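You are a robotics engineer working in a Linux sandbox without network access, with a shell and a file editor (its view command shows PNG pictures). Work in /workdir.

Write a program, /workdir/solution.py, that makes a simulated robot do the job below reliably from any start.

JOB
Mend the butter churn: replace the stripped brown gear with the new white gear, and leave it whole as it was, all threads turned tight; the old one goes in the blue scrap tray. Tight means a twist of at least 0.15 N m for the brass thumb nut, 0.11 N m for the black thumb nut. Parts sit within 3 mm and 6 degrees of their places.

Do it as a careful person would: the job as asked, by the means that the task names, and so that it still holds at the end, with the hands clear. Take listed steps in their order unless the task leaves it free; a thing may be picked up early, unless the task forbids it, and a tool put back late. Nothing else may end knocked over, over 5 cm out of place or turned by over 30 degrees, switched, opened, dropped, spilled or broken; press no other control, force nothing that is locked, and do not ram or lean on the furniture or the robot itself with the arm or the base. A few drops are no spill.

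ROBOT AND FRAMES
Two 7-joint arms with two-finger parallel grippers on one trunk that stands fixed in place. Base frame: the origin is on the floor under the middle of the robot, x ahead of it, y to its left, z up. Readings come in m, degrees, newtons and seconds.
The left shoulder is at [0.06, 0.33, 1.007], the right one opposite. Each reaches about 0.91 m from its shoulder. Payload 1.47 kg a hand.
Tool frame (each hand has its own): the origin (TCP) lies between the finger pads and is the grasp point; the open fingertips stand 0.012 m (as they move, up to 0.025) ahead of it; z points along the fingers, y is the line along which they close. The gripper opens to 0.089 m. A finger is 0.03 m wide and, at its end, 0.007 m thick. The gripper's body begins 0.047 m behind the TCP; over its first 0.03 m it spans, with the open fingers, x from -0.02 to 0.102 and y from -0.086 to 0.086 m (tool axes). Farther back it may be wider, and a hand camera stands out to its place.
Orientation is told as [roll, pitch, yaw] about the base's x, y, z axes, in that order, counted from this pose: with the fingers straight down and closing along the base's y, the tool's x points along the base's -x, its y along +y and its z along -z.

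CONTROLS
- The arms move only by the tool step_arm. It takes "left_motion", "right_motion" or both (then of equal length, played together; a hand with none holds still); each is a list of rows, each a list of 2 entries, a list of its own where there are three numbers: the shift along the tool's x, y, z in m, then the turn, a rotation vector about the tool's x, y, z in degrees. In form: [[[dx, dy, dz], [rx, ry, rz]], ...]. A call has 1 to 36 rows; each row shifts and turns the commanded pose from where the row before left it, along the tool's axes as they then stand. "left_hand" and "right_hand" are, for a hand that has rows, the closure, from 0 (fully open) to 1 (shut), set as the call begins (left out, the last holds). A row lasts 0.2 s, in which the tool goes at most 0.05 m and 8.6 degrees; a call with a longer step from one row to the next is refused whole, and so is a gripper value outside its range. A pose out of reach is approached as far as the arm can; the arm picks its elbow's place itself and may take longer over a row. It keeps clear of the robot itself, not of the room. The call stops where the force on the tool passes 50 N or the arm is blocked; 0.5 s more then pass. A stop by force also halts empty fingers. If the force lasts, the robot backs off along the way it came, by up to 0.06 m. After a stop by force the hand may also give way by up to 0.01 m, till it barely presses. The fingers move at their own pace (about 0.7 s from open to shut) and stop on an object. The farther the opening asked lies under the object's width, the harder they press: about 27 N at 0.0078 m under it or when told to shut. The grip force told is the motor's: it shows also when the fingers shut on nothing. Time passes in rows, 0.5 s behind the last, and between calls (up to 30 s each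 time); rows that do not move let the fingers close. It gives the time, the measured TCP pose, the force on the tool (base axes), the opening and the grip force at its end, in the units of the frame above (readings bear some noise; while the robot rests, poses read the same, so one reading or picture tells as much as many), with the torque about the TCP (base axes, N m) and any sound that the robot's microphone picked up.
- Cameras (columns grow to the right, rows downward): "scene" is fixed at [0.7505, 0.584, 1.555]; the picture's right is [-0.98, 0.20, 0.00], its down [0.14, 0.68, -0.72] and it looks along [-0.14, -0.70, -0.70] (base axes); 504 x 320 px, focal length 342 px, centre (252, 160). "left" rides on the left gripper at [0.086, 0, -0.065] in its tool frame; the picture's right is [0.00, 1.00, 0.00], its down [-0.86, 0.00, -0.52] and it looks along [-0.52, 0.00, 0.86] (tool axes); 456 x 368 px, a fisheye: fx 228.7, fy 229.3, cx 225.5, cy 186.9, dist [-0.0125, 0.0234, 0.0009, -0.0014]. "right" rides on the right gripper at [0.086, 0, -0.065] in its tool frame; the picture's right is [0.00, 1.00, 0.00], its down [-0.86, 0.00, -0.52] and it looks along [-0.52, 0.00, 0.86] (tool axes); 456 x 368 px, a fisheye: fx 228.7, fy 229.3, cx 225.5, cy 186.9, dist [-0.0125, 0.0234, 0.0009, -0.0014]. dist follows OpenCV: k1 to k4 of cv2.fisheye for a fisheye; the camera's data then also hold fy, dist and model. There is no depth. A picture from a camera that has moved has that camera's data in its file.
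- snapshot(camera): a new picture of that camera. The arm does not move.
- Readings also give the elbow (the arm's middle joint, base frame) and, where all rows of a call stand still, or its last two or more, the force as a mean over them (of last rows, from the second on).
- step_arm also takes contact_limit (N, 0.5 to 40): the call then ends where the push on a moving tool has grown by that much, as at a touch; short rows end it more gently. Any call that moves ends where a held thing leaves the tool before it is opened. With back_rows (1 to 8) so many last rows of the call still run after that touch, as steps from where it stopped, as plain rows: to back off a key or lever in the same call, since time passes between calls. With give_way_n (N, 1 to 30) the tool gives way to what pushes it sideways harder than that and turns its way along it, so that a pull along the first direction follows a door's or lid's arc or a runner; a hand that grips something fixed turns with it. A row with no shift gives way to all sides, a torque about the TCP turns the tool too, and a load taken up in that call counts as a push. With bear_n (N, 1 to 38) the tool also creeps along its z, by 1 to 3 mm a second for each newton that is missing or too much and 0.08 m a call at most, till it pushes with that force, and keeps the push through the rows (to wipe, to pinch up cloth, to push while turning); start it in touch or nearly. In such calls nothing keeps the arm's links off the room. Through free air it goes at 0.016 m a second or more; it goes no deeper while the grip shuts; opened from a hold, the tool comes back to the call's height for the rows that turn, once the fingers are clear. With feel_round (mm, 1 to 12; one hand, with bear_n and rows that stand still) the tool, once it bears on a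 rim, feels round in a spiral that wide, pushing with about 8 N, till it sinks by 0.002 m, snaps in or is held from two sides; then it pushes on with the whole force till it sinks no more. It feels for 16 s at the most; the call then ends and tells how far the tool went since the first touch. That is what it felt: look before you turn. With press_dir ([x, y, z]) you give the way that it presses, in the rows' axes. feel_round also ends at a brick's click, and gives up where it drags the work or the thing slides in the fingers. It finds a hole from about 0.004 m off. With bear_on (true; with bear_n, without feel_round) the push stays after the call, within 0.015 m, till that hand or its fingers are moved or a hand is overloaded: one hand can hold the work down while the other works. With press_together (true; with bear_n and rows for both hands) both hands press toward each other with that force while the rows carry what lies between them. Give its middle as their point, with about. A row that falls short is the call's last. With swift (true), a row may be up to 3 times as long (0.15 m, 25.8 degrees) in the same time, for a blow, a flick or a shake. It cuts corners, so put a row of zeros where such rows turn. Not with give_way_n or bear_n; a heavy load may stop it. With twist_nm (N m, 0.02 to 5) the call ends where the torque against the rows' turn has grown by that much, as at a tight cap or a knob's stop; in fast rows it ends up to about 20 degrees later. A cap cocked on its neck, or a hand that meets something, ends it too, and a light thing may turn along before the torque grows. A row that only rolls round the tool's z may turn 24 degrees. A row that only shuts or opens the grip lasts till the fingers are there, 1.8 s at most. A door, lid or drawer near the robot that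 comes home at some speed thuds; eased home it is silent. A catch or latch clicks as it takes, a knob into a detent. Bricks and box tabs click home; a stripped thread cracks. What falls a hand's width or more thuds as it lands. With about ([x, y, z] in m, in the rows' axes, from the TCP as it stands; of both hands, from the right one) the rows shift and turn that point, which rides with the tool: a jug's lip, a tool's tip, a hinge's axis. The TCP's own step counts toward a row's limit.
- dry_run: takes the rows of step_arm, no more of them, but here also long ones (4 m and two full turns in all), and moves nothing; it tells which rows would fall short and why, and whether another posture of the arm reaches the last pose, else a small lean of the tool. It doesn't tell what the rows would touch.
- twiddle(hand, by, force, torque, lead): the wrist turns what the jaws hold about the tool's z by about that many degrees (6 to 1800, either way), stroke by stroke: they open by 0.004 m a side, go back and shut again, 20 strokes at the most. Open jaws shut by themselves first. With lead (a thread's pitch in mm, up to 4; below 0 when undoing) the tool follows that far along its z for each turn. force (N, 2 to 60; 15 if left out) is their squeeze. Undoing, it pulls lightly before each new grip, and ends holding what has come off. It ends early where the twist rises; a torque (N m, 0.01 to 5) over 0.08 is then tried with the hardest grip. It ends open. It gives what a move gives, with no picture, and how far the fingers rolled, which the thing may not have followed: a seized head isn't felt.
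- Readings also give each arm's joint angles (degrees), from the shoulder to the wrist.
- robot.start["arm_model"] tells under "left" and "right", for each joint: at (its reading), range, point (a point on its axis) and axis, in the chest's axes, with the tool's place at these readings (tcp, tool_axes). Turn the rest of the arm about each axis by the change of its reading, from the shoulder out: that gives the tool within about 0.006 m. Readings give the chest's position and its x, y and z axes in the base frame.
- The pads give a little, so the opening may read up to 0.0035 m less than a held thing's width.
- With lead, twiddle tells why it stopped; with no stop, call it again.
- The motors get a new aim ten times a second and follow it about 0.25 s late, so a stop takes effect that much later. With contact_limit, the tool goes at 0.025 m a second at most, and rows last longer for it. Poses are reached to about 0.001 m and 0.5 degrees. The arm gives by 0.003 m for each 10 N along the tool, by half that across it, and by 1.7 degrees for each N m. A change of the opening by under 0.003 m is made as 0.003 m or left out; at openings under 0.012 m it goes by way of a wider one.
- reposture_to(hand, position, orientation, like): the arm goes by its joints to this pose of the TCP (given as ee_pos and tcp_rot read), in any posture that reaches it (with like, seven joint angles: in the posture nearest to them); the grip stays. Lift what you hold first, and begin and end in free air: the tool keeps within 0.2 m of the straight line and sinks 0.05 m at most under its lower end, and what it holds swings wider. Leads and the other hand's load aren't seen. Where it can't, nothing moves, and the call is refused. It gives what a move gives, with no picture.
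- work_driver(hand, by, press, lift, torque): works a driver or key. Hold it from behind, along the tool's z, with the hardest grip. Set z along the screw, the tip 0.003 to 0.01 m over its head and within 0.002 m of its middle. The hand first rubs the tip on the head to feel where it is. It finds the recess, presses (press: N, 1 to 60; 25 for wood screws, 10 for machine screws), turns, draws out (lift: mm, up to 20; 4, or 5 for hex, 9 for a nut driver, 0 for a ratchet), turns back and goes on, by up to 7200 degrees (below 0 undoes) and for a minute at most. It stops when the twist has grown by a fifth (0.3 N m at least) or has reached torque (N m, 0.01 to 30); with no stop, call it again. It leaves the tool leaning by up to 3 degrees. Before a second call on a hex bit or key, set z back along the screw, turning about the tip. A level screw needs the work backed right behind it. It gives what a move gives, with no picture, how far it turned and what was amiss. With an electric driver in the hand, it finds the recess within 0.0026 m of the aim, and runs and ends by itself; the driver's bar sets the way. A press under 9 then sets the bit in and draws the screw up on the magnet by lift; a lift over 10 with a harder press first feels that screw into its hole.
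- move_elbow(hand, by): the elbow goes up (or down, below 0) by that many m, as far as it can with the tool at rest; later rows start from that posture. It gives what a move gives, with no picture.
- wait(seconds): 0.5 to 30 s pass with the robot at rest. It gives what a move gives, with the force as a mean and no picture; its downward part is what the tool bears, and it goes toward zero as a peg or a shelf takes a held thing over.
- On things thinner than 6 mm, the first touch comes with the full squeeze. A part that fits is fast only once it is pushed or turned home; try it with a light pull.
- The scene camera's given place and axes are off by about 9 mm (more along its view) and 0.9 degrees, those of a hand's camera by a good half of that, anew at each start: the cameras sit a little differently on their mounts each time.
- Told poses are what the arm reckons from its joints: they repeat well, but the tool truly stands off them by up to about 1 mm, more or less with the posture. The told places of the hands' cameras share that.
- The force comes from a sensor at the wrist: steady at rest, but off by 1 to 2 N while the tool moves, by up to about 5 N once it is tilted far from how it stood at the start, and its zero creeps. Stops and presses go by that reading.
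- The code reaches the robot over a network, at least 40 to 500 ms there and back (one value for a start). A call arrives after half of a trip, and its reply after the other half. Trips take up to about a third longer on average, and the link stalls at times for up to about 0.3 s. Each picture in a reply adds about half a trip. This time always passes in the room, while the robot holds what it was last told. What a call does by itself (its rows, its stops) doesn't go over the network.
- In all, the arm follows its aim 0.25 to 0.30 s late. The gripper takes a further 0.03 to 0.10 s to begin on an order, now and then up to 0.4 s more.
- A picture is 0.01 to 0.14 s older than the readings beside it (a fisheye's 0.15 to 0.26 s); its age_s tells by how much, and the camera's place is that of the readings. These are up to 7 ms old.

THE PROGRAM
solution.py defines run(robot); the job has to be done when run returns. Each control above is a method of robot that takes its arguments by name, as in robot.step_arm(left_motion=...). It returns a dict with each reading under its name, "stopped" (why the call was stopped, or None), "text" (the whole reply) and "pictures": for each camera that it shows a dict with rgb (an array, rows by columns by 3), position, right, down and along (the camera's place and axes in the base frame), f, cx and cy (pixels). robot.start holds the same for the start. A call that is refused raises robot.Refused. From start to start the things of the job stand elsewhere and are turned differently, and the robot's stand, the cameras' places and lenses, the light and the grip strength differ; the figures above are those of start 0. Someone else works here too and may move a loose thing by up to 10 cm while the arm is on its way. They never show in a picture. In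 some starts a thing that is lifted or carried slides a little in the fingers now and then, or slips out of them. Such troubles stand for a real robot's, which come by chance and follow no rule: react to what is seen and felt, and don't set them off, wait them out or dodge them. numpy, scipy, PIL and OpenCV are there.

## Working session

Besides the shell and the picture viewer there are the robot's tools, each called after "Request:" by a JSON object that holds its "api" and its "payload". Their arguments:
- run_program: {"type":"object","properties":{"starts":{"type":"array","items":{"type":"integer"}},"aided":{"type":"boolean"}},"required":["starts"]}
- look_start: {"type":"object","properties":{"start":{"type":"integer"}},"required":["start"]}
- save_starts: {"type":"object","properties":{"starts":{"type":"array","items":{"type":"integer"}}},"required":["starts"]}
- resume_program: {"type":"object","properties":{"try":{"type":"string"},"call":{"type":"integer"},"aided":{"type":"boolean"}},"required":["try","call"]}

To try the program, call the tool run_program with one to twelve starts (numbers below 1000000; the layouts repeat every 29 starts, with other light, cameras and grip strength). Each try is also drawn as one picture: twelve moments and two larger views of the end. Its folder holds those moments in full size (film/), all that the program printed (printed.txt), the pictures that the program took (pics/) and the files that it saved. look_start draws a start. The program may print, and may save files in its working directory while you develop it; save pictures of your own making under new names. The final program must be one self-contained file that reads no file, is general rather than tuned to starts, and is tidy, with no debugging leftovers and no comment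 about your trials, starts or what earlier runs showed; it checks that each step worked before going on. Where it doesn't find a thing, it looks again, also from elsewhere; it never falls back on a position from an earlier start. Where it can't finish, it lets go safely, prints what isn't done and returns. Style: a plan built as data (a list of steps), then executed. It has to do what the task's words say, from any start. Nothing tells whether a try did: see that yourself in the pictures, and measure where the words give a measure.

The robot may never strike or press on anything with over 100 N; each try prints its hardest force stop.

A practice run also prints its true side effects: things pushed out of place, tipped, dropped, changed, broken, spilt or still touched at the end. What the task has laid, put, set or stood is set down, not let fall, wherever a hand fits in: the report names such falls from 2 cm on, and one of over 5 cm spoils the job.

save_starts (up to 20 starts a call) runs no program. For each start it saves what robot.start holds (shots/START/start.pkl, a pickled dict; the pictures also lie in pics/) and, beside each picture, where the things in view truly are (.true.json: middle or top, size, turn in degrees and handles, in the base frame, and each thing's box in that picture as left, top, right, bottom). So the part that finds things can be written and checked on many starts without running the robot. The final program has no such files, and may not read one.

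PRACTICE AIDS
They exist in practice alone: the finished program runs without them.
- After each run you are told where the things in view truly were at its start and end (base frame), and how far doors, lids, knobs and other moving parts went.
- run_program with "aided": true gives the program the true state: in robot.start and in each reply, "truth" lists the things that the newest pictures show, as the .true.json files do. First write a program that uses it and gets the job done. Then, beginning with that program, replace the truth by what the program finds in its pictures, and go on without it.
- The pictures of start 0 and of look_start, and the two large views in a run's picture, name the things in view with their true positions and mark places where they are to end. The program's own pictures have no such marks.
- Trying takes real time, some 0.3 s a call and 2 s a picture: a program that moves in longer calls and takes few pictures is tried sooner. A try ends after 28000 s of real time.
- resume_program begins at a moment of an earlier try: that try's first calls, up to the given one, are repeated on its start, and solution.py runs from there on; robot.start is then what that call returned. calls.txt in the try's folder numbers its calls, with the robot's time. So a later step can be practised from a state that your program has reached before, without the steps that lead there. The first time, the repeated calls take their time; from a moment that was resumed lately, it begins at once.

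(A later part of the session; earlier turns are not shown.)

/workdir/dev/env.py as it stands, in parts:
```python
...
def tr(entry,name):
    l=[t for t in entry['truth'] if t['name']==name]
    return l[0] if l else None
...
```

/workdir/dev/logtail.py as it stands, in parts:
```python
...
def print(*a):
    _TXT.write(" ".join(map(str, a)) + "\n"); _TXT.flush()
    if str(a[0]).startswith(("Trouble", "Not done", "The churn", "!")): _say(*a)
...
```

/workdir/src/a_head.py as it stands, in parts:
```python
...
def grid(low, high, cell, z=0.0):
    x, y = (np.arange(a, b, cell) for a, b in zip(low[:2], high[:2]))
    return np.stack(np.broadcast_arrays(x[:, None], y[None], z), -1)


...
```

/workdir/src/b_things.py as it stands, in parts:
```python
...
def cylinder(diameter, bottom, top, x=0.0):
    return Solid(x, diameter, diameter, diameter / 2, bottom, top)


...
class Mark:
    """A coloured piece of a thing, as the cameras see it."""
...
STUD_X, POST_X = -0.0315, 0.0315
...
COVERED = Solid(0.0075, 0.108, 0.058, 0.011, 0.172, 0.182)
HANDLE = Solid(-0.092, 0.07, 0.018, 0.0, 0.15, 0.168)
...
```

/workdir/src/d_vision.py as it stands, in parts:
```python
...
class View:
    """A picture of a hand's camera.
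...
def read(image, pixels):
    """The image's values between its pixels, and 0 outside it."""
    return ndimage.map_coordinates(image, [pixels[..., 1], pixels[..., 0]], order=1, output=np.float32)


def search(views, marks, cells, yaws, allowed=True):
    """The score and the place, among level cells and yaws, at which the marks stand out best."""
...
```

Request:
{"api": "run_program", "payload": {"starts": [42,43,44,45,46,47,48,49,50,51,52,53], "aided": true}}

```text
start 42: the program ran to its end; ended at 42 s after 19 calls; force stops 0; side effects: none; picture: runs/025_start42/film.png
truly, at the start (base frame, m): butter churn middle [0.66, -0.048, 0.855], turned -73.0 degrees; new white gear middle [0.623, -0.21, 0.77], turned -142.0 degrees; gear cover middle [0.672, -0.086, 0.917], turned -73.0 degrees; churn crank middle [0.688, -0.14, 0.963], turned -73.0 degrees; brass thumb nut middle [0.661, -0.05, 0.929], turned -73.0 degrees; black thumb nut middle [0.679, -0.11, 0.969], turned -73.0 degrees; stripped brown gear middle [0.679, -0.11, 0.93], turned -73.0 degrees; churn scrap top [0.812, 0.171, 0.744], turned -108.0 degrees
truly, at the end (base frame, m): butter churn middle [0.66, -0.048, 0.855], turned -73.0 degrees; new white gear middle [0.623, -0.21, 0.77], turned -142.0 degrees; gear cover middle [0.672, -0.086, 0.917], turned -73.0 degrees; churn crank middle [0.688, -0.14, 0.963], turned -73.0 degrees; brass thumb nut middle [0.661, -0.05, 0.929], turned -73.0 degrees; stripped brown gear middle [0.679, -0.11, 0.93], turned -73.0 degrees; churn scrap top [0.812, 0.171, 0.744], turned -108.0 degrees; blue scrap tray middle [0.812, 0.171, 0.751], turned -108.0 degrees; butter churn leaflet middle [0.956, -0.346, 0.873], turned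 -93.0 degrees
Trouble at 'measure the churn': the black nut isn't felt
Not done: measure the churn; take off the black nut

start 43: the program ran to its end; ended at 40 s after 19 calls; force stops 0; side effects: none; picture: runs/025_start43/film.png
truly, at the start (base frame, m): butter churn middle [0.693, -0.165, 0.855], turned -134.0 degrees; new white gear middle [0.59, -0.391, 0.77], turned -30.0 degrees; gear cover middle [0.665, -0.194, 0.917], turned -134.0 degrees; churn crank middle [0.626, -0.234, 0.963], turned -134.0 degrees; brass thumb nut middle [0.692, -0.166, 0.929], turned -134.0 degrees; black thumb nut middle [0.648, -0.212, 0.969], turned -134.0 degrees; stripped brown gear middle [0.648, -0.212, 0.93], turned -134.0 degrees; churn scrap top [0.629, 0.104, 0.744], turned -122.0 degrees
truly, at the end (base frame, m): butter churn middle [0.693, -0.165, 0.855], turned -134.0 degrees; new white gear middle [0.59, -0.391, 0.77], turned -30.0 degrees; gear cover middle [0.665, -0.194, 0.917], turned -134.0 degrees; churn crank middle [0.626, -0.234, 0.964], turned -134.0 degrees; brass thumb nut middle [0.692, -0.166, 0.929], turned -134.0 degrees; black thumb nut middle [0.648, -0.212, 0.969], turned -134.0 degrees; stripped brown gear middle [0.648, -0.212, 0.93], turned -134.0 degrees; churn scrap top [0.629, 0.104, 0.744], turned -122.0 degrees; butter churn leaflet middle [0.998, -0.228, 0.873], turned -81.0 degrees; blue scrap tray middle [0.629, 0.104, 0.751], turned -122.0 degrees
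The churn is mended.

start 44: the program ran to its end; ended at 41 s after 19 calls; force stops 0; side effects: none; picture: runs/025_start44/film.png
truly, at the start (base frame, m): butter churn middle [0.644, -0.141, 0.855], turned -76.0 degrees; new white gear middle [0.671, 0.094, 0.77], turned -156.0 degrees; gear cover middle [0.654, -0.179, 0.917], turned -76.0 degrees; churn crank middle [0.668, -0.234, 0.963], turned -76.0 degrees; brass thumb nut middle [0.645, -0.142, 0.929], turned -76.0 degrees; black thumb nut middle [0.66, -0.203, 0.969], turned -76.0 degrees; stripped brown gear middle [0.66, -0.203, 0.93], turned -76.0 degrees; churn scrap top [0.646, 0.209, 0.744], turned -79.0 degrees
truly, at the end (base frame, m): butter churn middle [0.644, -0.141, 0.855], turned -76.0 degrees; new white gear middle [0.671, 0.094, 0.77], turned -156.0 degrees; gear cover middle [0.654, -0.179, 0.917], turned -76.0 degrees; churn crank middle [0.668, -0.234, 0.964], turned -76.0 degrees; brass thumb nut middle [0.645, -0.142, 0.929], turned -76.0 degrees; black thumb nut middle [0.66, -0.203, 0.969], turned -76.0 degrees; stripped brown gear middle [0.66, -0.203, 0.93], turned -76.0 degrees; churn scrap top [0.646, 0.209, 0.744], turned -79.0 degrees; butter churn leaflet middle [0.948, -0.085, 0.873], turned -106.0 degrees
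The churn is mended.

start 45: the program ran to its end; ended at 40 s after 19 calls; force stops 0; side effects: none; picture: runs/025_start45/film.png
truly, at the start (base frame, m): butter churn middle [0.689, -0.119, 0.855], turned -102.0 degrees; new white gear middle [0.748, -0.271, 0.77], turned 83.0 degrees; gear cover middle [0.681, -0.157, 0.917], turned -102.0 degrees; churn crank middle [0.669, -0.213, 0.963], turned -102.0 degrees; brass thumb nut middle [0.689, -0.12, 0.929], turned -102.0 degrees; black thumb nut middle [0.676, -0.182, 0.969], turned -102.0 degrees; stripped brown gear middle [0.676, -0.182, 0.93], turned -102.0 degrees; churn scrap top [0.625, 0.078, 0.744], turned -58.0 degrees
truly, at the end (base frame, m): butter churn middle [0.689, -0.119, 0.855], turned -102.0 degrees; new white gear middle [0.748, -0.271, 0.77], turned 83.0 degrees; gear cover middle [0.681, -0.157, 0.917], turned -102.0 degrees; churn crank middle [0.669, -0.212, 0.964], turned -102.0 degrees; brass thumb nut middle [0.689, -0.12, 0.929], turned -102.0 degrees; black thumb nut middle [0.676, -0.182, 0.969], turned -102.0 degrees; stripped brown gear middle [0.676, -0.182, 0.93], turned -102.0 degrees; churn scrap top [0.625, 0.078, 0.744], turned -58.0 degrees; blue scrap tray middle [0.625, 0.078, 0.751], turned -58.0 degrees; butter churn leaflet middle [1.01, -0.404, 0.873], turned -91.0 degrees
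The churn is mended.

start 46: the program ran to its end; ended at 39 s after 19 calls; force stops 0; side effects: none; picture: runs/025_start46/film.png
truly, at the start (base frame, m): butter churn middle [0.724, -0.166, 0.855], turned -102.0 degrees; new white gear middle [0.853, -0.109, 0.77], turned 47.0 degrees; gear cover middle [0.715, -0.204, 0.917], turned -102.0 degrees; churn crank middle [0.703, -0.259, 0.963], turned -102.0 degrees; brass thumb nut middle [0.723, -0.167, 0.929], turned -102.0 degrees; black thumb nut middle [0.71, -0.229, 0.969], turned -102.0 degrees; stripped brown gear middle [0.71, -0.229, 0.93], turned -102.0 degrees; churn scrap top [0.716, 0.314, 0.744], turned -105.0 degrees
truly, at the end (base frame, m): butter churn middle [0.724, -0.166, 0.855], turned -102.0 degrees; new white gear middle [0.853, -0.109, 0.77], turned 47.0 degrees; gear cover middle [0.715, -0.204, 0.917], turned -102.0 degrees; churn crank middle [0.703, -0.259, 0.964], turned -102.0 degrees; brass thumb nut middle [0.723, -0.167, 0.929], turned -102.0 degrees; black thumb nut middle [0.71, -0.229, 0.969], turned -102.0 degrees; stripped brown gear middle [0.71, -0.229, 0.93], turned -102.0 degrees; churn scrap top [0.716, 0.314, 0.744], turned -105.0 degrees; butter churn leaflet middle [1.071, -0.25, 0.873], turned -98.0 degrees
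The churn is mended.

start 47: the program ran to its end; ended at 41 s after 19 calls; force stops 0; side effects: none; picture: runs/025_start47/film.png
truly, at the start (base frame, m): butter churn middle [0.692, -0.2, 0.855], turned -83.0 degrees; new white gear middle [0.665, -0.011, 0.77], turned 115.0 degrees; gear cover middle [0.697, -0.239, 0.917], turned -83.0 degrees; churn crank middle [0.704, -0.295, 0.963], turned -83.0 degrees; brass thumb nut middle [0.692, -0.202, 0.929], turned -83.0 degrees; black thumb nut middle [0.7, -0.264, 0.969], turned -83.0 degrees; stripped brown gear middle [0.7, -0.264, 0.93], turned -83.0 degrees; churn scrap top [0.638, 0.26, 0.744], turned -108.0 degrees
truly, at the end (base frame, m): butter churn middle [0.692, -0.2, 0.855], turned -83.0 degrees; new white gear middle [0.665, -0.011, 0.77], turned 115.0 degrees; gear cover middle [0.697, -0.239, 0.917], turned -83.0 degrees; churn crank middle [0.704, -0.295, 0.963], turned -83.0 degrees; brass thumb nut middle [0.692, -0.202, 0.929], turned -83.0 degrees; stripped brown gear middle [0.7, -0.264, 0.93], turned -83.0 degrees; churn scrap top [0.638, 0.26, 0.744], turned -108.0 degrees; butter churn leaflet middle [0.993, -0.204, 0.873], turned -97.0 degrees
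Trouble at 'measure the churn': the black nut isn't felt
Not done: measure the churn; take off the black nut

start 48: the program ran to its end; ended at 43 s after 19 calls; force stops 0; side effects: none; picture: runs/025_start48/film.png
truly, at the start (base frame, m): butter churn middle [0.682, -0.247, 0.855], turned -99.0 degrees; new white gear middle [0.808, 0.037, 0.77], turned 47.0 degrees; gear cover middle [0.676, -0.286, 0.917], turned -99.0 degrees; churn crank middle [0.667, -0.342, 0.963], turned -99.0 degrees; brass thumb nut middle [0.682, -0.249, 0.929], turned -99.0 degrees; black thumb nut middle [0.672, -0.311, 0.969], turned -99.0 degrees; stripped brown gear middle [0.672, -0.311, 0.93], turned -99.0 degrees; churn scrap top [0.652, 0.158, 0.744], turned -79.0 degrees
truly, at the end (base frame, m): butter churn middle [0.682, -0.247, 0.855], turned -99.0 degrees; new white gear middle [0.808, 0.037, 0.77], turned 47.0 degrees; gear cover middle [0.676, -0.286, 0.917], turned -99.0 degrees; churn crank middle [0.667, -0.342, 0.963], turned -99.0 degrees; brass thumb nut middle [0.682, -0.249, 0.929], turned -99.0 degrees; black thumb nut middle [0.672, -0.311, 0.969], turned -99.0 degrees; stripped brown gear middle [0.672, -0.311, 0.93], turned -99.0 degrees; churn scrap top [0.652, 0.158, 0.744], turned -79.0 degrees; butter churn leaflet middle [1.041, -0.17, 0.873], turned -87.0 degrees
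Trouble at 'measure the churn': the black nut isn't felt
Not done: measure the churn; take off the black nut

start 49: the program ran to its end; ended at 41 s after 21 calls; force stops 0; side effects: none; picture: runs/025_start49/film.png
truly, at the start (base frame, m): butter churn middle [0.69, -0.097, 0.855], turned -87.0 degrees; new white gear middle [0.776, 0.141, 0.77], turned 130.0 degrees; gear cover middle [0.692, -0.137, 0.917], turned -87.0 degrees; churn crank middle [0.694, -0.193, 0.963], turned -87.0 degrees; brass thumb nut middle [0.69, -0.099, 0.929], turned -87.0 degrees; black thumb nut middle [0.693, -0.162, 0.969], turned -87.0 degrees; stripped brown gear middle [0.693, -0.162, 0.93], turned -87.0 degrees; churn scrap top [0.695, 0.36, 0.744], turned -75.0 degrees
truly, at the end (base frame, m): butter churn middle [0.69, -0.097, 0.855], turned -87.0 degrees; new white gear middle [0.776, 0.141, 0.77], turned 130.0 degrees; gear cover middle [0.692, -0.137, 0.917], turned -87.0 degrees; churn crank middle [0.694, -0.193, 0.963], turned -87.0 degrees; brass thumb nut middle [0.69, -0.099, 0.929], turned -87.0 degrees; stripped brown gear middle [0.693, -0.162, 0.93], turned -87.0 degrees; churn scrap top [0.695, 0.36, 0.744], turned -75.0 degrees; butter churn leaflet middle [0.98, -0.058, 0.873], turned -84.0 degrees
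Trouble at 'measure the churn': the black nut isn't felt
Not done: measure the churn; take off the black nut

start 50: the program ran to its end; ended at 38 s after 19 calls; force stops 0; side effects: none; picture: runs/025_start50/film.png
truly, at the start (base frame, m): butter churn middle [0.67, -0.144, 0.855], turned -60.0 degrees; new white gear middle [0.666, -0.328, 0.77], turned -135.0 degrees; gear cover middle [0.69, -0.178, 0.917], turned -60.0 degrees; churn crank middle [0.718, -0.227, 0.963], turned -60.0 degrees; brass thumb nut middle [0.67, -0.146, 0.929], turned -60.0 degrees; black thumb nut middle [0.702, -0.2, 0.969], turned -60.0 degrees; stripped brown gear middle [0.702, -0.2, 0.93], turned -60.0 degrees; churn scrap top [0.677, 0.158, 0.744], turned -93.0 degrees
truly, at the end (base frame, m): butter churn middle [0.67, -0.144, 0.855], turned -60.0 degrees; new white gear middle [0.666, -0.328, 0.77], turned -135.0 degrees; gear cover middle [0.69, -0.178, 0.917], turned -60.0 degrees; churn crank middle [0.718, -0.227, 0.964], turned -60.0 degrees; brass thumb nut middle [0.67, -0.146, 0.929], turned -60.0 degrees; black thumb nut middle [0.702, -0.2, 0.969], turned -60.0 degrees; stripped brown gear middle [0.702, -0.2, 0.93], turned -60.0 degrees; churn scrap top [0.677, 0.158, 0.744], turned -93.0 degrees; butter churn leaflet middle [1.012, -0.406, 0.873], turned -74.0 degrees; blue scrap tray middle [0.677, 0.158, 0.751], turned -93.0 degrees
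The churn is mended.

start 51: the program ran to its end; ended at 40 s after 19 calls; force stops 0; side effects: none; picture: runs/025_start51/film.png
truly, at the start (base frame, m): butter churn middle [0.679, -0.031, 0.855], turned -113.0 degrees; new white gear middle [0.737, -0.224, 0.77], turned -172.0 degrees; gear cover middle [0.664, -0.068, 0.917], turned -113.0 degrees; churn crank middle [0.641, -0.119, 0.963], turned -113.0 degrees; brass thumb nut middle [0.679, -0.033, 0.929], turned -113.0 degrees; black thumb nut middle [0.654, -0.091, 0.969], turned -113.0 degrees; stripped brown gear middle [0.654, -0.091, 0.93], turned -113.0 degrees; churn scrap top [0.606, 0.219, 0.744], turned -111.0 degrees
truly, at the end (base frame, m): butter churn middle [0.679, -0.031, 0.855], turned -113.0 degrees; new white gear middle [0.737, -0.224, 0.77], turned -172.0 degrees; gear cover middle [0.664, -0.068, 0.917], turned -113.0 degrees; churn crank middle [0.641, -0.119, 0.964], turned -113.0 degrees; brass thumb nut middle [0.679, -0.033, 0.929], turned -113.0 degrees; black thumb nut middle [0.654, -0.091, 0.969], turned -113.0 degrees; stripped brown gear middle [0.654, -0.091, 0.93], turned -113.0 degrees; churn scrap top [0.606, 0.219, 0.744], turned -111.0 degrees; butter churn leaflet middle [1.019, -0.109, 0.873], turned -77.0 degrees; blue scrap tray middle [0.606, 0.219, 0.751], turned -111.0 degrees
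The churn is mended.

start 52: the program ran to its end; ended at 40 s after 19 calls; force stops 0; side effects: none; picture: runs/025_start52/film.png
truly, at the start (base frame, m): butter churn middle [0.632, -0.097, 0.855], turned -61.0 degrees; new white gear middle [0.803, -0.01, 0.77], turned -124.0 degrees; gear cover middle [0.651, -0.131, 0.917], turned -61.0 degrees; churn crank middle [0.679, -0.181, 0.963], turned -61.0 degrees; brass thumb nut middle [0.633, -0.098, 0.929], turned -61.0 degrees; black thumb nut middle [0.664, -0.153, 0.969], turned -61.0 degrees; stripped brown gear middle [0.664, -0.153, 0.93], turned -61.0 degrees; churn scrap top [0.739, 0.267, 0.744], turned -123.0 degrees
truly, at the end (base frame, m): butter churn middle [0.632, -0.097, 0.855], turned -61.0 degrees; new white gear middle [0.803, -0.01, 0.77], turned -124.0 degrees; gear cover middle [0.651, -0.131, 0.917], turned -61.0 degrees; churn crank middle [0.679, -0.181, 0.964], turned -61.0 degrees; brass thumb nut middle [0.633, -0.098, 0.929], turned -61.0 degrees; black thumb nut middle [0.664, -0.153, 0.969], turned -61.0 degrees; stripped brown gear middle [0.664, -0.153, 0.93], turned -61.0 degrees; churn scrap top [0.739, 0.267, 0.744], turned -123.0 degrees; butter churn leaflet middle [0.987, -0.2, 0.873], turned -87.0 degrees
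The churn is mended.

start 53: the program ran to its end; ended at 41 s after 19 calls; force stops 0; side effects: none; picture: runs/025_start53/film.png
truly, at the start (base frame, m): butter churn middle [0.675, -0.023, 0.855], turned -110.0 degrees; new white gear middle [0.848, 0.102, 0.77], turned 49.0 degrees; gear cover middle [0.662, -0.06, 0.917], turned -110.0 degrees; churn crank middle [0.643, -0.113, 0.963], turned -110.0 degrees; brass thumb nut middle [0.675, -0.024, 0.929], turned -110.0 degrees; black thumb nut middle [0.653, -0.083, 0.969], turned -110.0 degrees; stripped brown gear middle [0.653, -0.083, 0.93], turned -110.0 degrees; churn scrap top [0.662, 0.238, 0.744], turned -57.0 degrees
truly, at the end (base frame, m): butter churn middle [0.675, -0.023, 0.855], turned -110.0 degrees; new white gear middle [0.848, 0.102, 0.77], turned 49.0 degrees; gear cover middle [0.662, -0.06, 0.917], turned -110.0 degrees; churn crank middle [0.643, -0.113, 0.964], turned -110.0 degrees; brass thumb nut middle [0.675, -0.024, 0.929], turned -110.0 degrees; black thumb nut middle [0.653, -0.083, 0.969], turned -110.0 degrees; stripped brown gear middle [0.653, -0.083, 0.93], turned -110.0 degrees; churn scrap top [0.662, 0.238, 0.744], turned -57.0 degrees; blue scrap tray middle [0.662, 0.238, 0.751], turned -57.0 degrees; butter churn leaflet middle [1.034, -0.1, 0.873], turned -97.0 degrees
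The churn is mended.
```

Request:
{"api": "run_program", "payload": {"starts": [54,55,56,57,58], "aided": true}}

```text
start 54: the program ran to its end; ended at 44 s after 19 calls; force stops 0; side effects: none; picture: runs/026_start54/film.png
truly, at the start (base frame, m): butter churn middle [0.629, -0.139, 0.855], turned -95.0 degrees; new white gear middle [0.743, 0.023, 0.77], turned -8.0 degrees; gear cover middle [0.626, -0.179, 0.917], turned -95.0 degrees; churn crank middle [0.621, -0.235, 0.963], turned -95.0 degrees; brass thumb nut middle [0.629, -0.141, 0.929], turned -95.0 degrees; black thumb nut middle [0.624, -0.204, 0.969], turned -95.0 degrees; stripped brown gear middle [0.624, -0.204, 0.93], turned -95.0 degrees; churn scrap top [0.779, 0.281, 0.744], turned -106.0 degrees
truly, at the end (base frame, m): butter churn middle [0.629, -0.139, 0.855], turned -95.0 degrees; new white gear middle [0.743, 0.023, 0.77], turned -8.0 degrees; gear cover middle [0.626, -0.179, 0.917], turned -95.0 degrees; churn crank middle [0.621, -0.235, 0.963], turned -95.0 degrees; brass thumb nut middle [0.629, -0.141, 0.929], turned -95.0 degrees; black thumb nut middle [0.624, -0.204, 0.969], turned -95.0 degrees; stripped brown gear middle [0.624, -0.204, 0.93], turned -95.0 degrees; churn scrap top [0.779, 0.281, 0.744], turned -106.0 degrees; butter churn leaflet middle [1.042, -0.207, 0.873], turned -91.0 degrees
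Trouble at 'measure the churn': the black nut isn't felt
Not done: measure the churn; take off the black nut

start 55: the program ran to its end; ended at 41 s after 19 calls; force stops 0; side effects: none; picture: runs/026_start55/film.png
truly, at the start (base frame, m): butter churn middle [0.724, -0.221, 0.855], turned -101.0 degrees; new white gear middle [0.745, -0.052, 0.77], turned -133.0 degrees; gear cover middle [0.717, -0.259, 0.917], turned -101.0 degrees; churn crank middle [0.706, -0.315, 0.963], turned -101.0 degrees; brass thumb nut middle [0.724, -0.222, 0.929], turned -101.0 degrees; black thumb nut middle [0.712, -0.284, 0.969], turned -101.0 degrees; stripped brown gear middle [0.712, -0.284, 0.93], turned -101.0 degrees; churn scrap top [0.692, 0.225, 0.744], turned -75.0 degrees
truly, at the end (base frame, m): butter churn middle [0.724, -0.221, 0.855], turned -101.0 degrees; new white gear middle [0.745, -0.052, 0.77], turned -133.0 degrees; gear cover middle [0.717, -0.259, 0.917], turned -101.0 degrees; churn crank middle [0.706, -0.315, 0.964], turned -101.0 degrees; brass thumb nut middle [0.724, -0.222, 0.929], turned -101.0 degrees; black thumb nut middle [0.712, -0.284, 0.969], turned -101.0 degrees; stripped brown gear middle [0.712, -0.284, 0.93], turned -101.0 degrees; churn scrap top [0.692, 0.225, 0.744], turned -75.0 degrees; butter churn leaflet middle [1.072, -0.265, 0.873], turned -83.0 degrees
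The churn is mended.

start 56: the program ran to its end; ended at 43 s after 19 calls; force stops 0; side effects: none; picture: runs/026_start56/film.png
truly, at the start (base frame, m): butter churn middle [0.668, -0.201, 0.855], turned -102.0 degrees; new white gear middle [0.709, -0.418, 0.77], turned 15.0 degrees; gear cover middle [0.66, -0.239, 0.917], turned -102.0 degrees; churn crank middle [0.648, -0.294, 0.963], turned -102.0 degrees; brass thumb nut middle [0.668, -0.202, 0.929], turned -102.0 degrees; black thumb nut middle [0.655, -0.264, 0.969], turned -102.0 degrees; stripped brown gear middle [0.655, -0.264, 0.93], turned -102.0 degrees; churn scrap top [0.649, 0.173, 0.744], turned -116.0 degrees; blue scrap tray middle [0.649, 0.173, 0.751], turned -116.0 degrees
truly, at the end (base frame, m): butter churn middle [0.668, -0.201, 0.855], turned -102.0 degrees; new white gear middle [0.709, -0.418, 0.77], turned 15.0 degrees; gear cover middle [0.66, -0.239, 0.917], turned -102.0 degrees; churn crank middle [0.648, -0.294, 0.963], turned -102.0 degrees; brass thumb nut middle [0.668, -0.202, 0.929], turned -102.0 degrees; black thumb nut middle [0.655, -0.264, 0.969], turned -102.0 degrees; stripped brown gear middle [0.655, -0.264, 0.93], turned -102.0 degrees; churn scrap top [0.649, 0.173, 0.744], turned -116.0 degrees; butter churn leaflet middle [1.033, -0.379, 0.873], turned -105.0 degrees
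Trouble at 'measure the churn': the black nut isn't felt
Not done: measure the churn; take off the black nut

start 57: the program ran to its end; ended at 39 s after 19 calls; force stops 0; side effects: none; picture: runs/026_start57/film.png
truly, at the start (base frame, m): butter churn middle [0.642, -0.115, 0.855], turned -111.0 degrees; new white gear middle [0.794, -0.173, 0.77], turned 41.0 degrees; gear cover middle [0.627, -0.152, 0.917], turned -111.0 degrees; churn crank middle [0.606, -0.205, 0.963], turned -111.0 degrees; brass thumb nut middle [0.641, -0.117, 0.929], turned -111.0 degrees; black thumb nut middle [0.618, -0.175, 0.969], turned -111.0 degrees; stripped brown gear middle [0.618, -0.175, 0.93], turned -111.0 degrees; churn scrap top [0.651, 0.206, 0.744], turned -117.0 degrees
truly, at the end (base frame, m): butter churn middle [0.642, -0.115, 0.855], turned -111.0 degrees; new white gear middle [0.794, -0.173, 0.77], turned 41.0 degrees; gear cover middle [0.627, -0.152, 0.917], turned -111.0 degrees; churn crank middle [0.606, -0.205, 0.963], turned -111.0 degrees; brass thumb nut middle [0.641, -0.117, 0.929], turned -111.0 degrees; black thumb nut middle [0.618, -0.175, 0.969], turned -111.0 degrees; stripped brown gear middle [0.618, -0.175, 0.93], turned -111.0 degrees; churn scrap top [0.651, 0.206, 0.744], turned -117.0 degrees; blue scrap tray middle [0.651, 0.206, 0.751], turned -117.0 degrees
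Trouble at 'measure the churn': the black nut isn't felt
Not done: measure the churn; take off the black nut

start 58: the program ran to its end; ended at 39 s after 19 calls; force stops 0; side effects: none; picture: runs/026_start58/film.png
truly, at the start (base frame, m): butter churn middle [0.626, -0.188, 0.855], turned -106.0 degrees; new white gear middle [0.843, 0.022, 0.77], turned 73.0 degrees; gear cover middle [0.616, -0.226, 0.917], turned -106.0 degrees; churn crank middle [0.6, -0.281, 0.963], turned -106.0 degrees; brass thumb nut middle [0.626, -0.19, 0.929], turned -106.0 degrees; black thumb nut middle [0.609, -0.25, 0.969], turned -106.0 degrees; stripped brown gear middle [0.609, -0.25, 0.93], turned -106.0 degrees; churn scrap top [0.619, 0.16, 0.744], turned -95.0 degrees
truly, at the end (base frame, m): butter churn middle [0.626, -0.188, 0.855], turned -106.0 degrees; new white gear middle [0.843, 0.022, 0.77], turned 73.0 degrees; gear cover middle [0.616, -0.226, 0.917], turned -106.0 degrees; churn crank middle [0.6, -0.281, 0.964], turned -106.0 degrees; brass thumb nut middle [0.626, -0.19, 0.929], turned -106.0 degrees; black thumb nut middle [0.609, -0.25, 0.969], turned -106.0 degrees; stripped brown gear middle [0.609, -0.25, 0.93], turned -106.0 degrees; churn scrap top [0.619, 0.16, 0.744], turned -95.0 degrees
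The churn is mended.
```

```bash
cd /workdir && cat > /tmp/a.py <<'EOF'
import glob,re
for d in sorted(glob.glob('/workdir/runs/02[456]_start*')):
    L=open(d+'/trace.txt').read().split('\n')
    fits=[l for l in L if l.strip().startswith('fit')]
    cal=[l for l in fits if l.count('[')==2]
    feel=[l for l in L if 'feel_top>feel' in l][0]
    z=re.search(r'p\[(.*?)\]',feel).group(1).split()[2]
    print(d[-2:], 'survey z',fits[0].split('[')[1].split()[2], 'share',fits[0].split()[1], '| cal',re.sub(' +',' ',cal[0][7:])[:120], '| feel',z,'stop' if 'stopped' in feel else 'MISS')
EOF
python3 /tmp/a.py
```

```text
30 survey z 0.7352 share 0.82 | cal 0.9 [ 0.7011 -0.2043 0.7367 254.2848] [-0.0048 -0.0031 -0.0011 -0.3075 0.5725 0.0126 0.2691] | feel 1.0008 stop
31 survey z 0.7446 share 0.35 | cal 0.95 [ 0.7171 -0.3499 0.7443 218.3986] [-0.0005 0.0057 0.0032 -0.4632 -0.2033 0.0024 0.0289] | feel 1.0019 stop
32 survey z 0.7386 share 0.89 | cal 0.91 [ 0.6155 -0.1518 0.737 292.0106] [ 0.006 0.0025 0.0013 -0.6478 0.0099 0.6216 0.1196] | feel 1.0016 stop
33 survey z 0.7403 share 0.84 | cal 0.92 [ 0.6693 -0.2683 0.7393 90.9582] [-0.0033 0.0035 0.0002 -0.1032 0.2859 -0.4744 0.1407] | feel 0.9887 MISS
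34 survey z 0.7417 share 0.86 | cal 0.94 [ 0.6685 -0.2187 0.7396 233.3265] [-0.0068 -0.0009 0.0004 -0.1337 0.1807 0.1007 0.17 ] | feel 1.0008 stop
35 survey z 0.7338 share 0.75 | cal 0.89 [ 0.7022 -0.2431 0.7344 91.8962] [ 0.0019 -0.0045 -0.0012 -0.4873 0.0048 0.5927 0.2039] | feel 0.9841 MISS
36 survey z 0.7397 share 0.84 | cal 0.91 [ 0.6924 -0.2396 0.7422 289.5244] [-0.0033 -0.0019 -0.0003 0.5404 0.9517 -0.7806 0.1145] | feel 1.001 stop
37 survey z 0.7358 share 0.77 | cal 0.92 [ 0.6705 -0.1401 0.7331 130.6807] [-0.0008 0.0042 -0.0006 -0.4323 0.1323 -0.2464 -0.0313] | feel 0.9832 MISS
38 survey z 0.7363 share 0.82 | cal 0.92 [ 0.6802 -0.2485 0.734 77.6462] [-0.0048 0.0005 0.0005 -0.2377 -0.0335 0.8991 0.139 ] | feel 0.9836 MISS
39 survey z 0.7437 share 0.85 | cal 0.91 [ 0.6751 -0.1637 0.7409 94.8418] [-0.0012 0.0025 0.0025 -0.3072 -0.7308 0.5429 0.1657] | feel 0.9905 MISS
40 survey z 0.7447 share 0.92 | cal 0.92 [ 0.6061 -0.1494 0.7437 91.969 ] [ 0.0028 0.0053 0.0022 -0.1981 -0.3044 0.467 -0.0491] | feel 0.9935 MISS
41 survey z 0.7321 share 0.87 | cal 0.91 [ 0.6899 -0.3653 0.7308 82.2043] [-0.0002 -0.0051 -0.0013 -0.055 -0.0472 -0.0598 0.093 ] | feel 0.9811 MISS
42 survey z 0.7463 share 0.81 | cal 0.92 [ 0.6734 -0.0934 0.7391 106.9583] [ 0.0004 0.0023 0.0071 -0.7656 0.4997 -0.2938 0.2105] | feel 0.9882 MISS
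43 survey z 0.7464 share 0.8 | cal 0.92 [ 0.6698 -0.1875 0.7485 226.954 ] [ 0.005 0.0019 -0.0026 0.5013 0.5481 0.2075 0.1541] | feel 1.001 stop
44 survey z 0.7343 share 0.85 | cal 0.9 [ 0.6523 -0.171 0.7362 284.0845] [-0.0032 -0.001 0.0004 0.0362 0.7568 0.3443 0.0363] | feel 1.0017 stop
45 survey z 0.7359 share 0.85 | cal 0.92 [ 0.6824 -0.1501 0.7424 257.7229] [-0.0061 0.0005 -0.0061 0.432 -0.4251 0.1695 0.0414] | feel 1.0014 stop
46 survey z 0.7313 share 0.78 | cal 0.89 [ 0.7172 -0.1979 0.7298 257.3564] [-0.0027 -0.0094 -0.0001 -0.6766 -0.0614 0.3593 0.3062] | feel 1.0012 stop
47 survey z 0.7404 share 0.79 | cal 0.91 [ 0.6987 -0.2474 0.74 97.8924] [-0.0022 0.0011 -0.0004 0.1752 0.2987 -0.3323 0.012 ] | feel 0.9896 MISS
48 survey z 0.7374 share 0.84 | cal 0.92 [ 0.6734 -0.2928 0.7344 79.512 ] [-0.0007 0.0079 0.0016 -0.4162 -0.6164 1.0871 0.0284] | feel 0.984 MISS
49 survey z 0.7533 share 0.45 | cal 0.92 [ 0.6908 -0.1431 0.7431 92.3567] [0.0045 0.0014 0.0005 0.1691 0.5215 0.2732 0.0996] | feel 0.9927 MISS
50 survey z 0.7311 share 0.8 | cal 0.89 [ 0.6847 -0.1712 0.7312 301.6008] [-0.0062 -0.0067 -0.0001 -0.4356 0.8511 -0.6012 0.1603] | feel 1.0014 stop
51 survey z 0.7419 share 0.74 | cal 0.94 [ 0.6678 -0.0614 0.7416 246.1161] [-0.0023 0.0032 0.0028 -0.6397 -0.3542 -0.0341 0.0972] | feel 1.0021 stop
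52 survey z 0.7401 share 0.81 | cal 0.92 [ 0.6477 -0.1253 0.7411 300.2042] [ 0. 0.0047 0.0012 -0.0042 1.2482 -0.3506 -0.0037] | feel 1.0011 stop
53 survey z 0.7268 share 0.77 | cal 0.91 [ 0.6647 -0.0521 0.7333 249.1331] [ 0.001 -0.0037 -0.0018 -0.0654 0.0134 0.2176 0.1436] | feel 1.0019 stop
54 survey z 0.7357 share 0.81 | cal 0.91 [ 0.6245 -0.1868 0.7347 85.1782] [-0.0037 -0.0002 -0.0003 -0.1109 -0.3496 0.7089 0.1637] | feel 0.9845 MISS
55 survey z 0.7393 share 0.71 | cal 0.9 [ 0.7185 -0.253 0.7379 259.9763] [-0.0002 -0.0008 0.0001 -0.0662 0.5076 -0.1463 0.1794] | feel 1.0009 stop
56 survey z 0.7478 share 0.81 | cal 0.92 [ 0.6583 -0.2468 0.7476 79.3746] [-0.0029 0.0069 0.0001 -0.4075 1.0738 -1.2437 0.1599] | feel 0.9968 MISS
57 survey z 0.7452 share 0.85 | cal 0.92 [ 0.6245 -0.1597 0.7439 68.4856] [-0.0025 0.0079 0.0012 -0.125 0.2399 0.4496 0.2165] | feel 0.993 MISS
58 survey z 0.7333 share 0.87 | cal 0.91 [ 0.6177 -0.2191 0.7294 253.8669] [ 0.0042 0.0028 0.0002 -0.5819 -0.15 0.5002 0.101 ] | feel 1.001 stop
```

```bash
cd /workdir && cat >> dev/env.py <<'EOF'
def logs(pattern='02[456]_start*'):
    for d in sorted(glob.glob('/workdir/runs/'+pattern)):
        yield d.split('start')[-1], pickle.load(open(d+'/log.pkl','rb'))
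def true_place(log,name):
    """place of a thing from the first entry that lists it"""
    for e in log:
        if name=='churn':
            a,b=tr(e,'brass thumb nut'),tr(e,'black thumb nut')
            if a and b: return np.r_[(np.array(a['centre'][:2])+b['centre'][:2])/2,0.74,a['yaw']]
        elif tr(e,name): t=tr(e,name); return np.r_[(t.get('centre') or t['top'])[:2],0.74,t['yaw']]
EOF
cat > /tmp/a.py <<'EOF'
exec(open('/workdir/dev/env.py').read())
red=Mark(COVERED,"red",0.9,"far")
brass=Mark(cylinder(0.024,0.182,0.197,STUD_X),"brass",0.3,""); black=Mark(cylinder(0.025,0.221,0.237,POST_X),"black",0.3,"")
sets={'handle':(red,Mark(HANDLE,"amber",0.3,"")),'brass':(red,brass),'black':(red,black),'both':(red,brass,black)}
out={k:[] for k in sets}
for s,d in logs():
    L=d['log']; p=true_place(L,'churn'); n=sum('survey' in e['who'] for e in L)
    groups=[[View(e['pic'],np.zeros(7)) for e in L[:3]]]+[[View(e['pic'],np.zeros(7))] for e in L[n:n+4]]
    for k,m in sets.items():
        row=[]
        for gi,g in enumerate(groups):
            cells=grid(p-0.12,p+0.12,0.005 if gi==0 else 0.002,L[-1]['table_z'])
            a=search(g,m,cells,p[3]+np.array([-5,0,5]))[0]; b=search(g,m,cells,p[3]+180+np.array([-5,0,5]))[0]
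            row.append((a,a-b))
        out[k].append(row)
for k,v in out.items():
    v=np.array(v); print(k,'min score',v[...,0].min(0).round(2),'min margin',v[...,1].min(0).round(2),'mean',v[...,1].mean(0).round(2))
EOF
time python3 /tmp/a.py
```

```text
handle min score [0.77 0.72 0.76 0.76 0.61] min margin [ 0.1  -0.    0.09  0.12 -0.05] mean [0.19 0.16 0.2  0.19 0.03]
brass min score [0.81 0.68 0.82 0.62 0.72] min margin [0.17 0.07 0.22 0.07 0.08] mean [0.25 0.19 0.28 0.21 0.2 ]
black min score [0.76 0.83 0.81 0.78 0.84] min margin [0.18 0.23 0.25 0.22 0.24] mean [0.23 0.25 0.27 0.27 0.27]
both min score [1.   0.92 1.06 0.84 0.95] min margin [0.35 0.31 0.5  0.28 0.35] mean [0.48 0.45 0.55 0.48 0.47]
real	0m22.618s
user	0m22.529s
sys	0m0.160s
```

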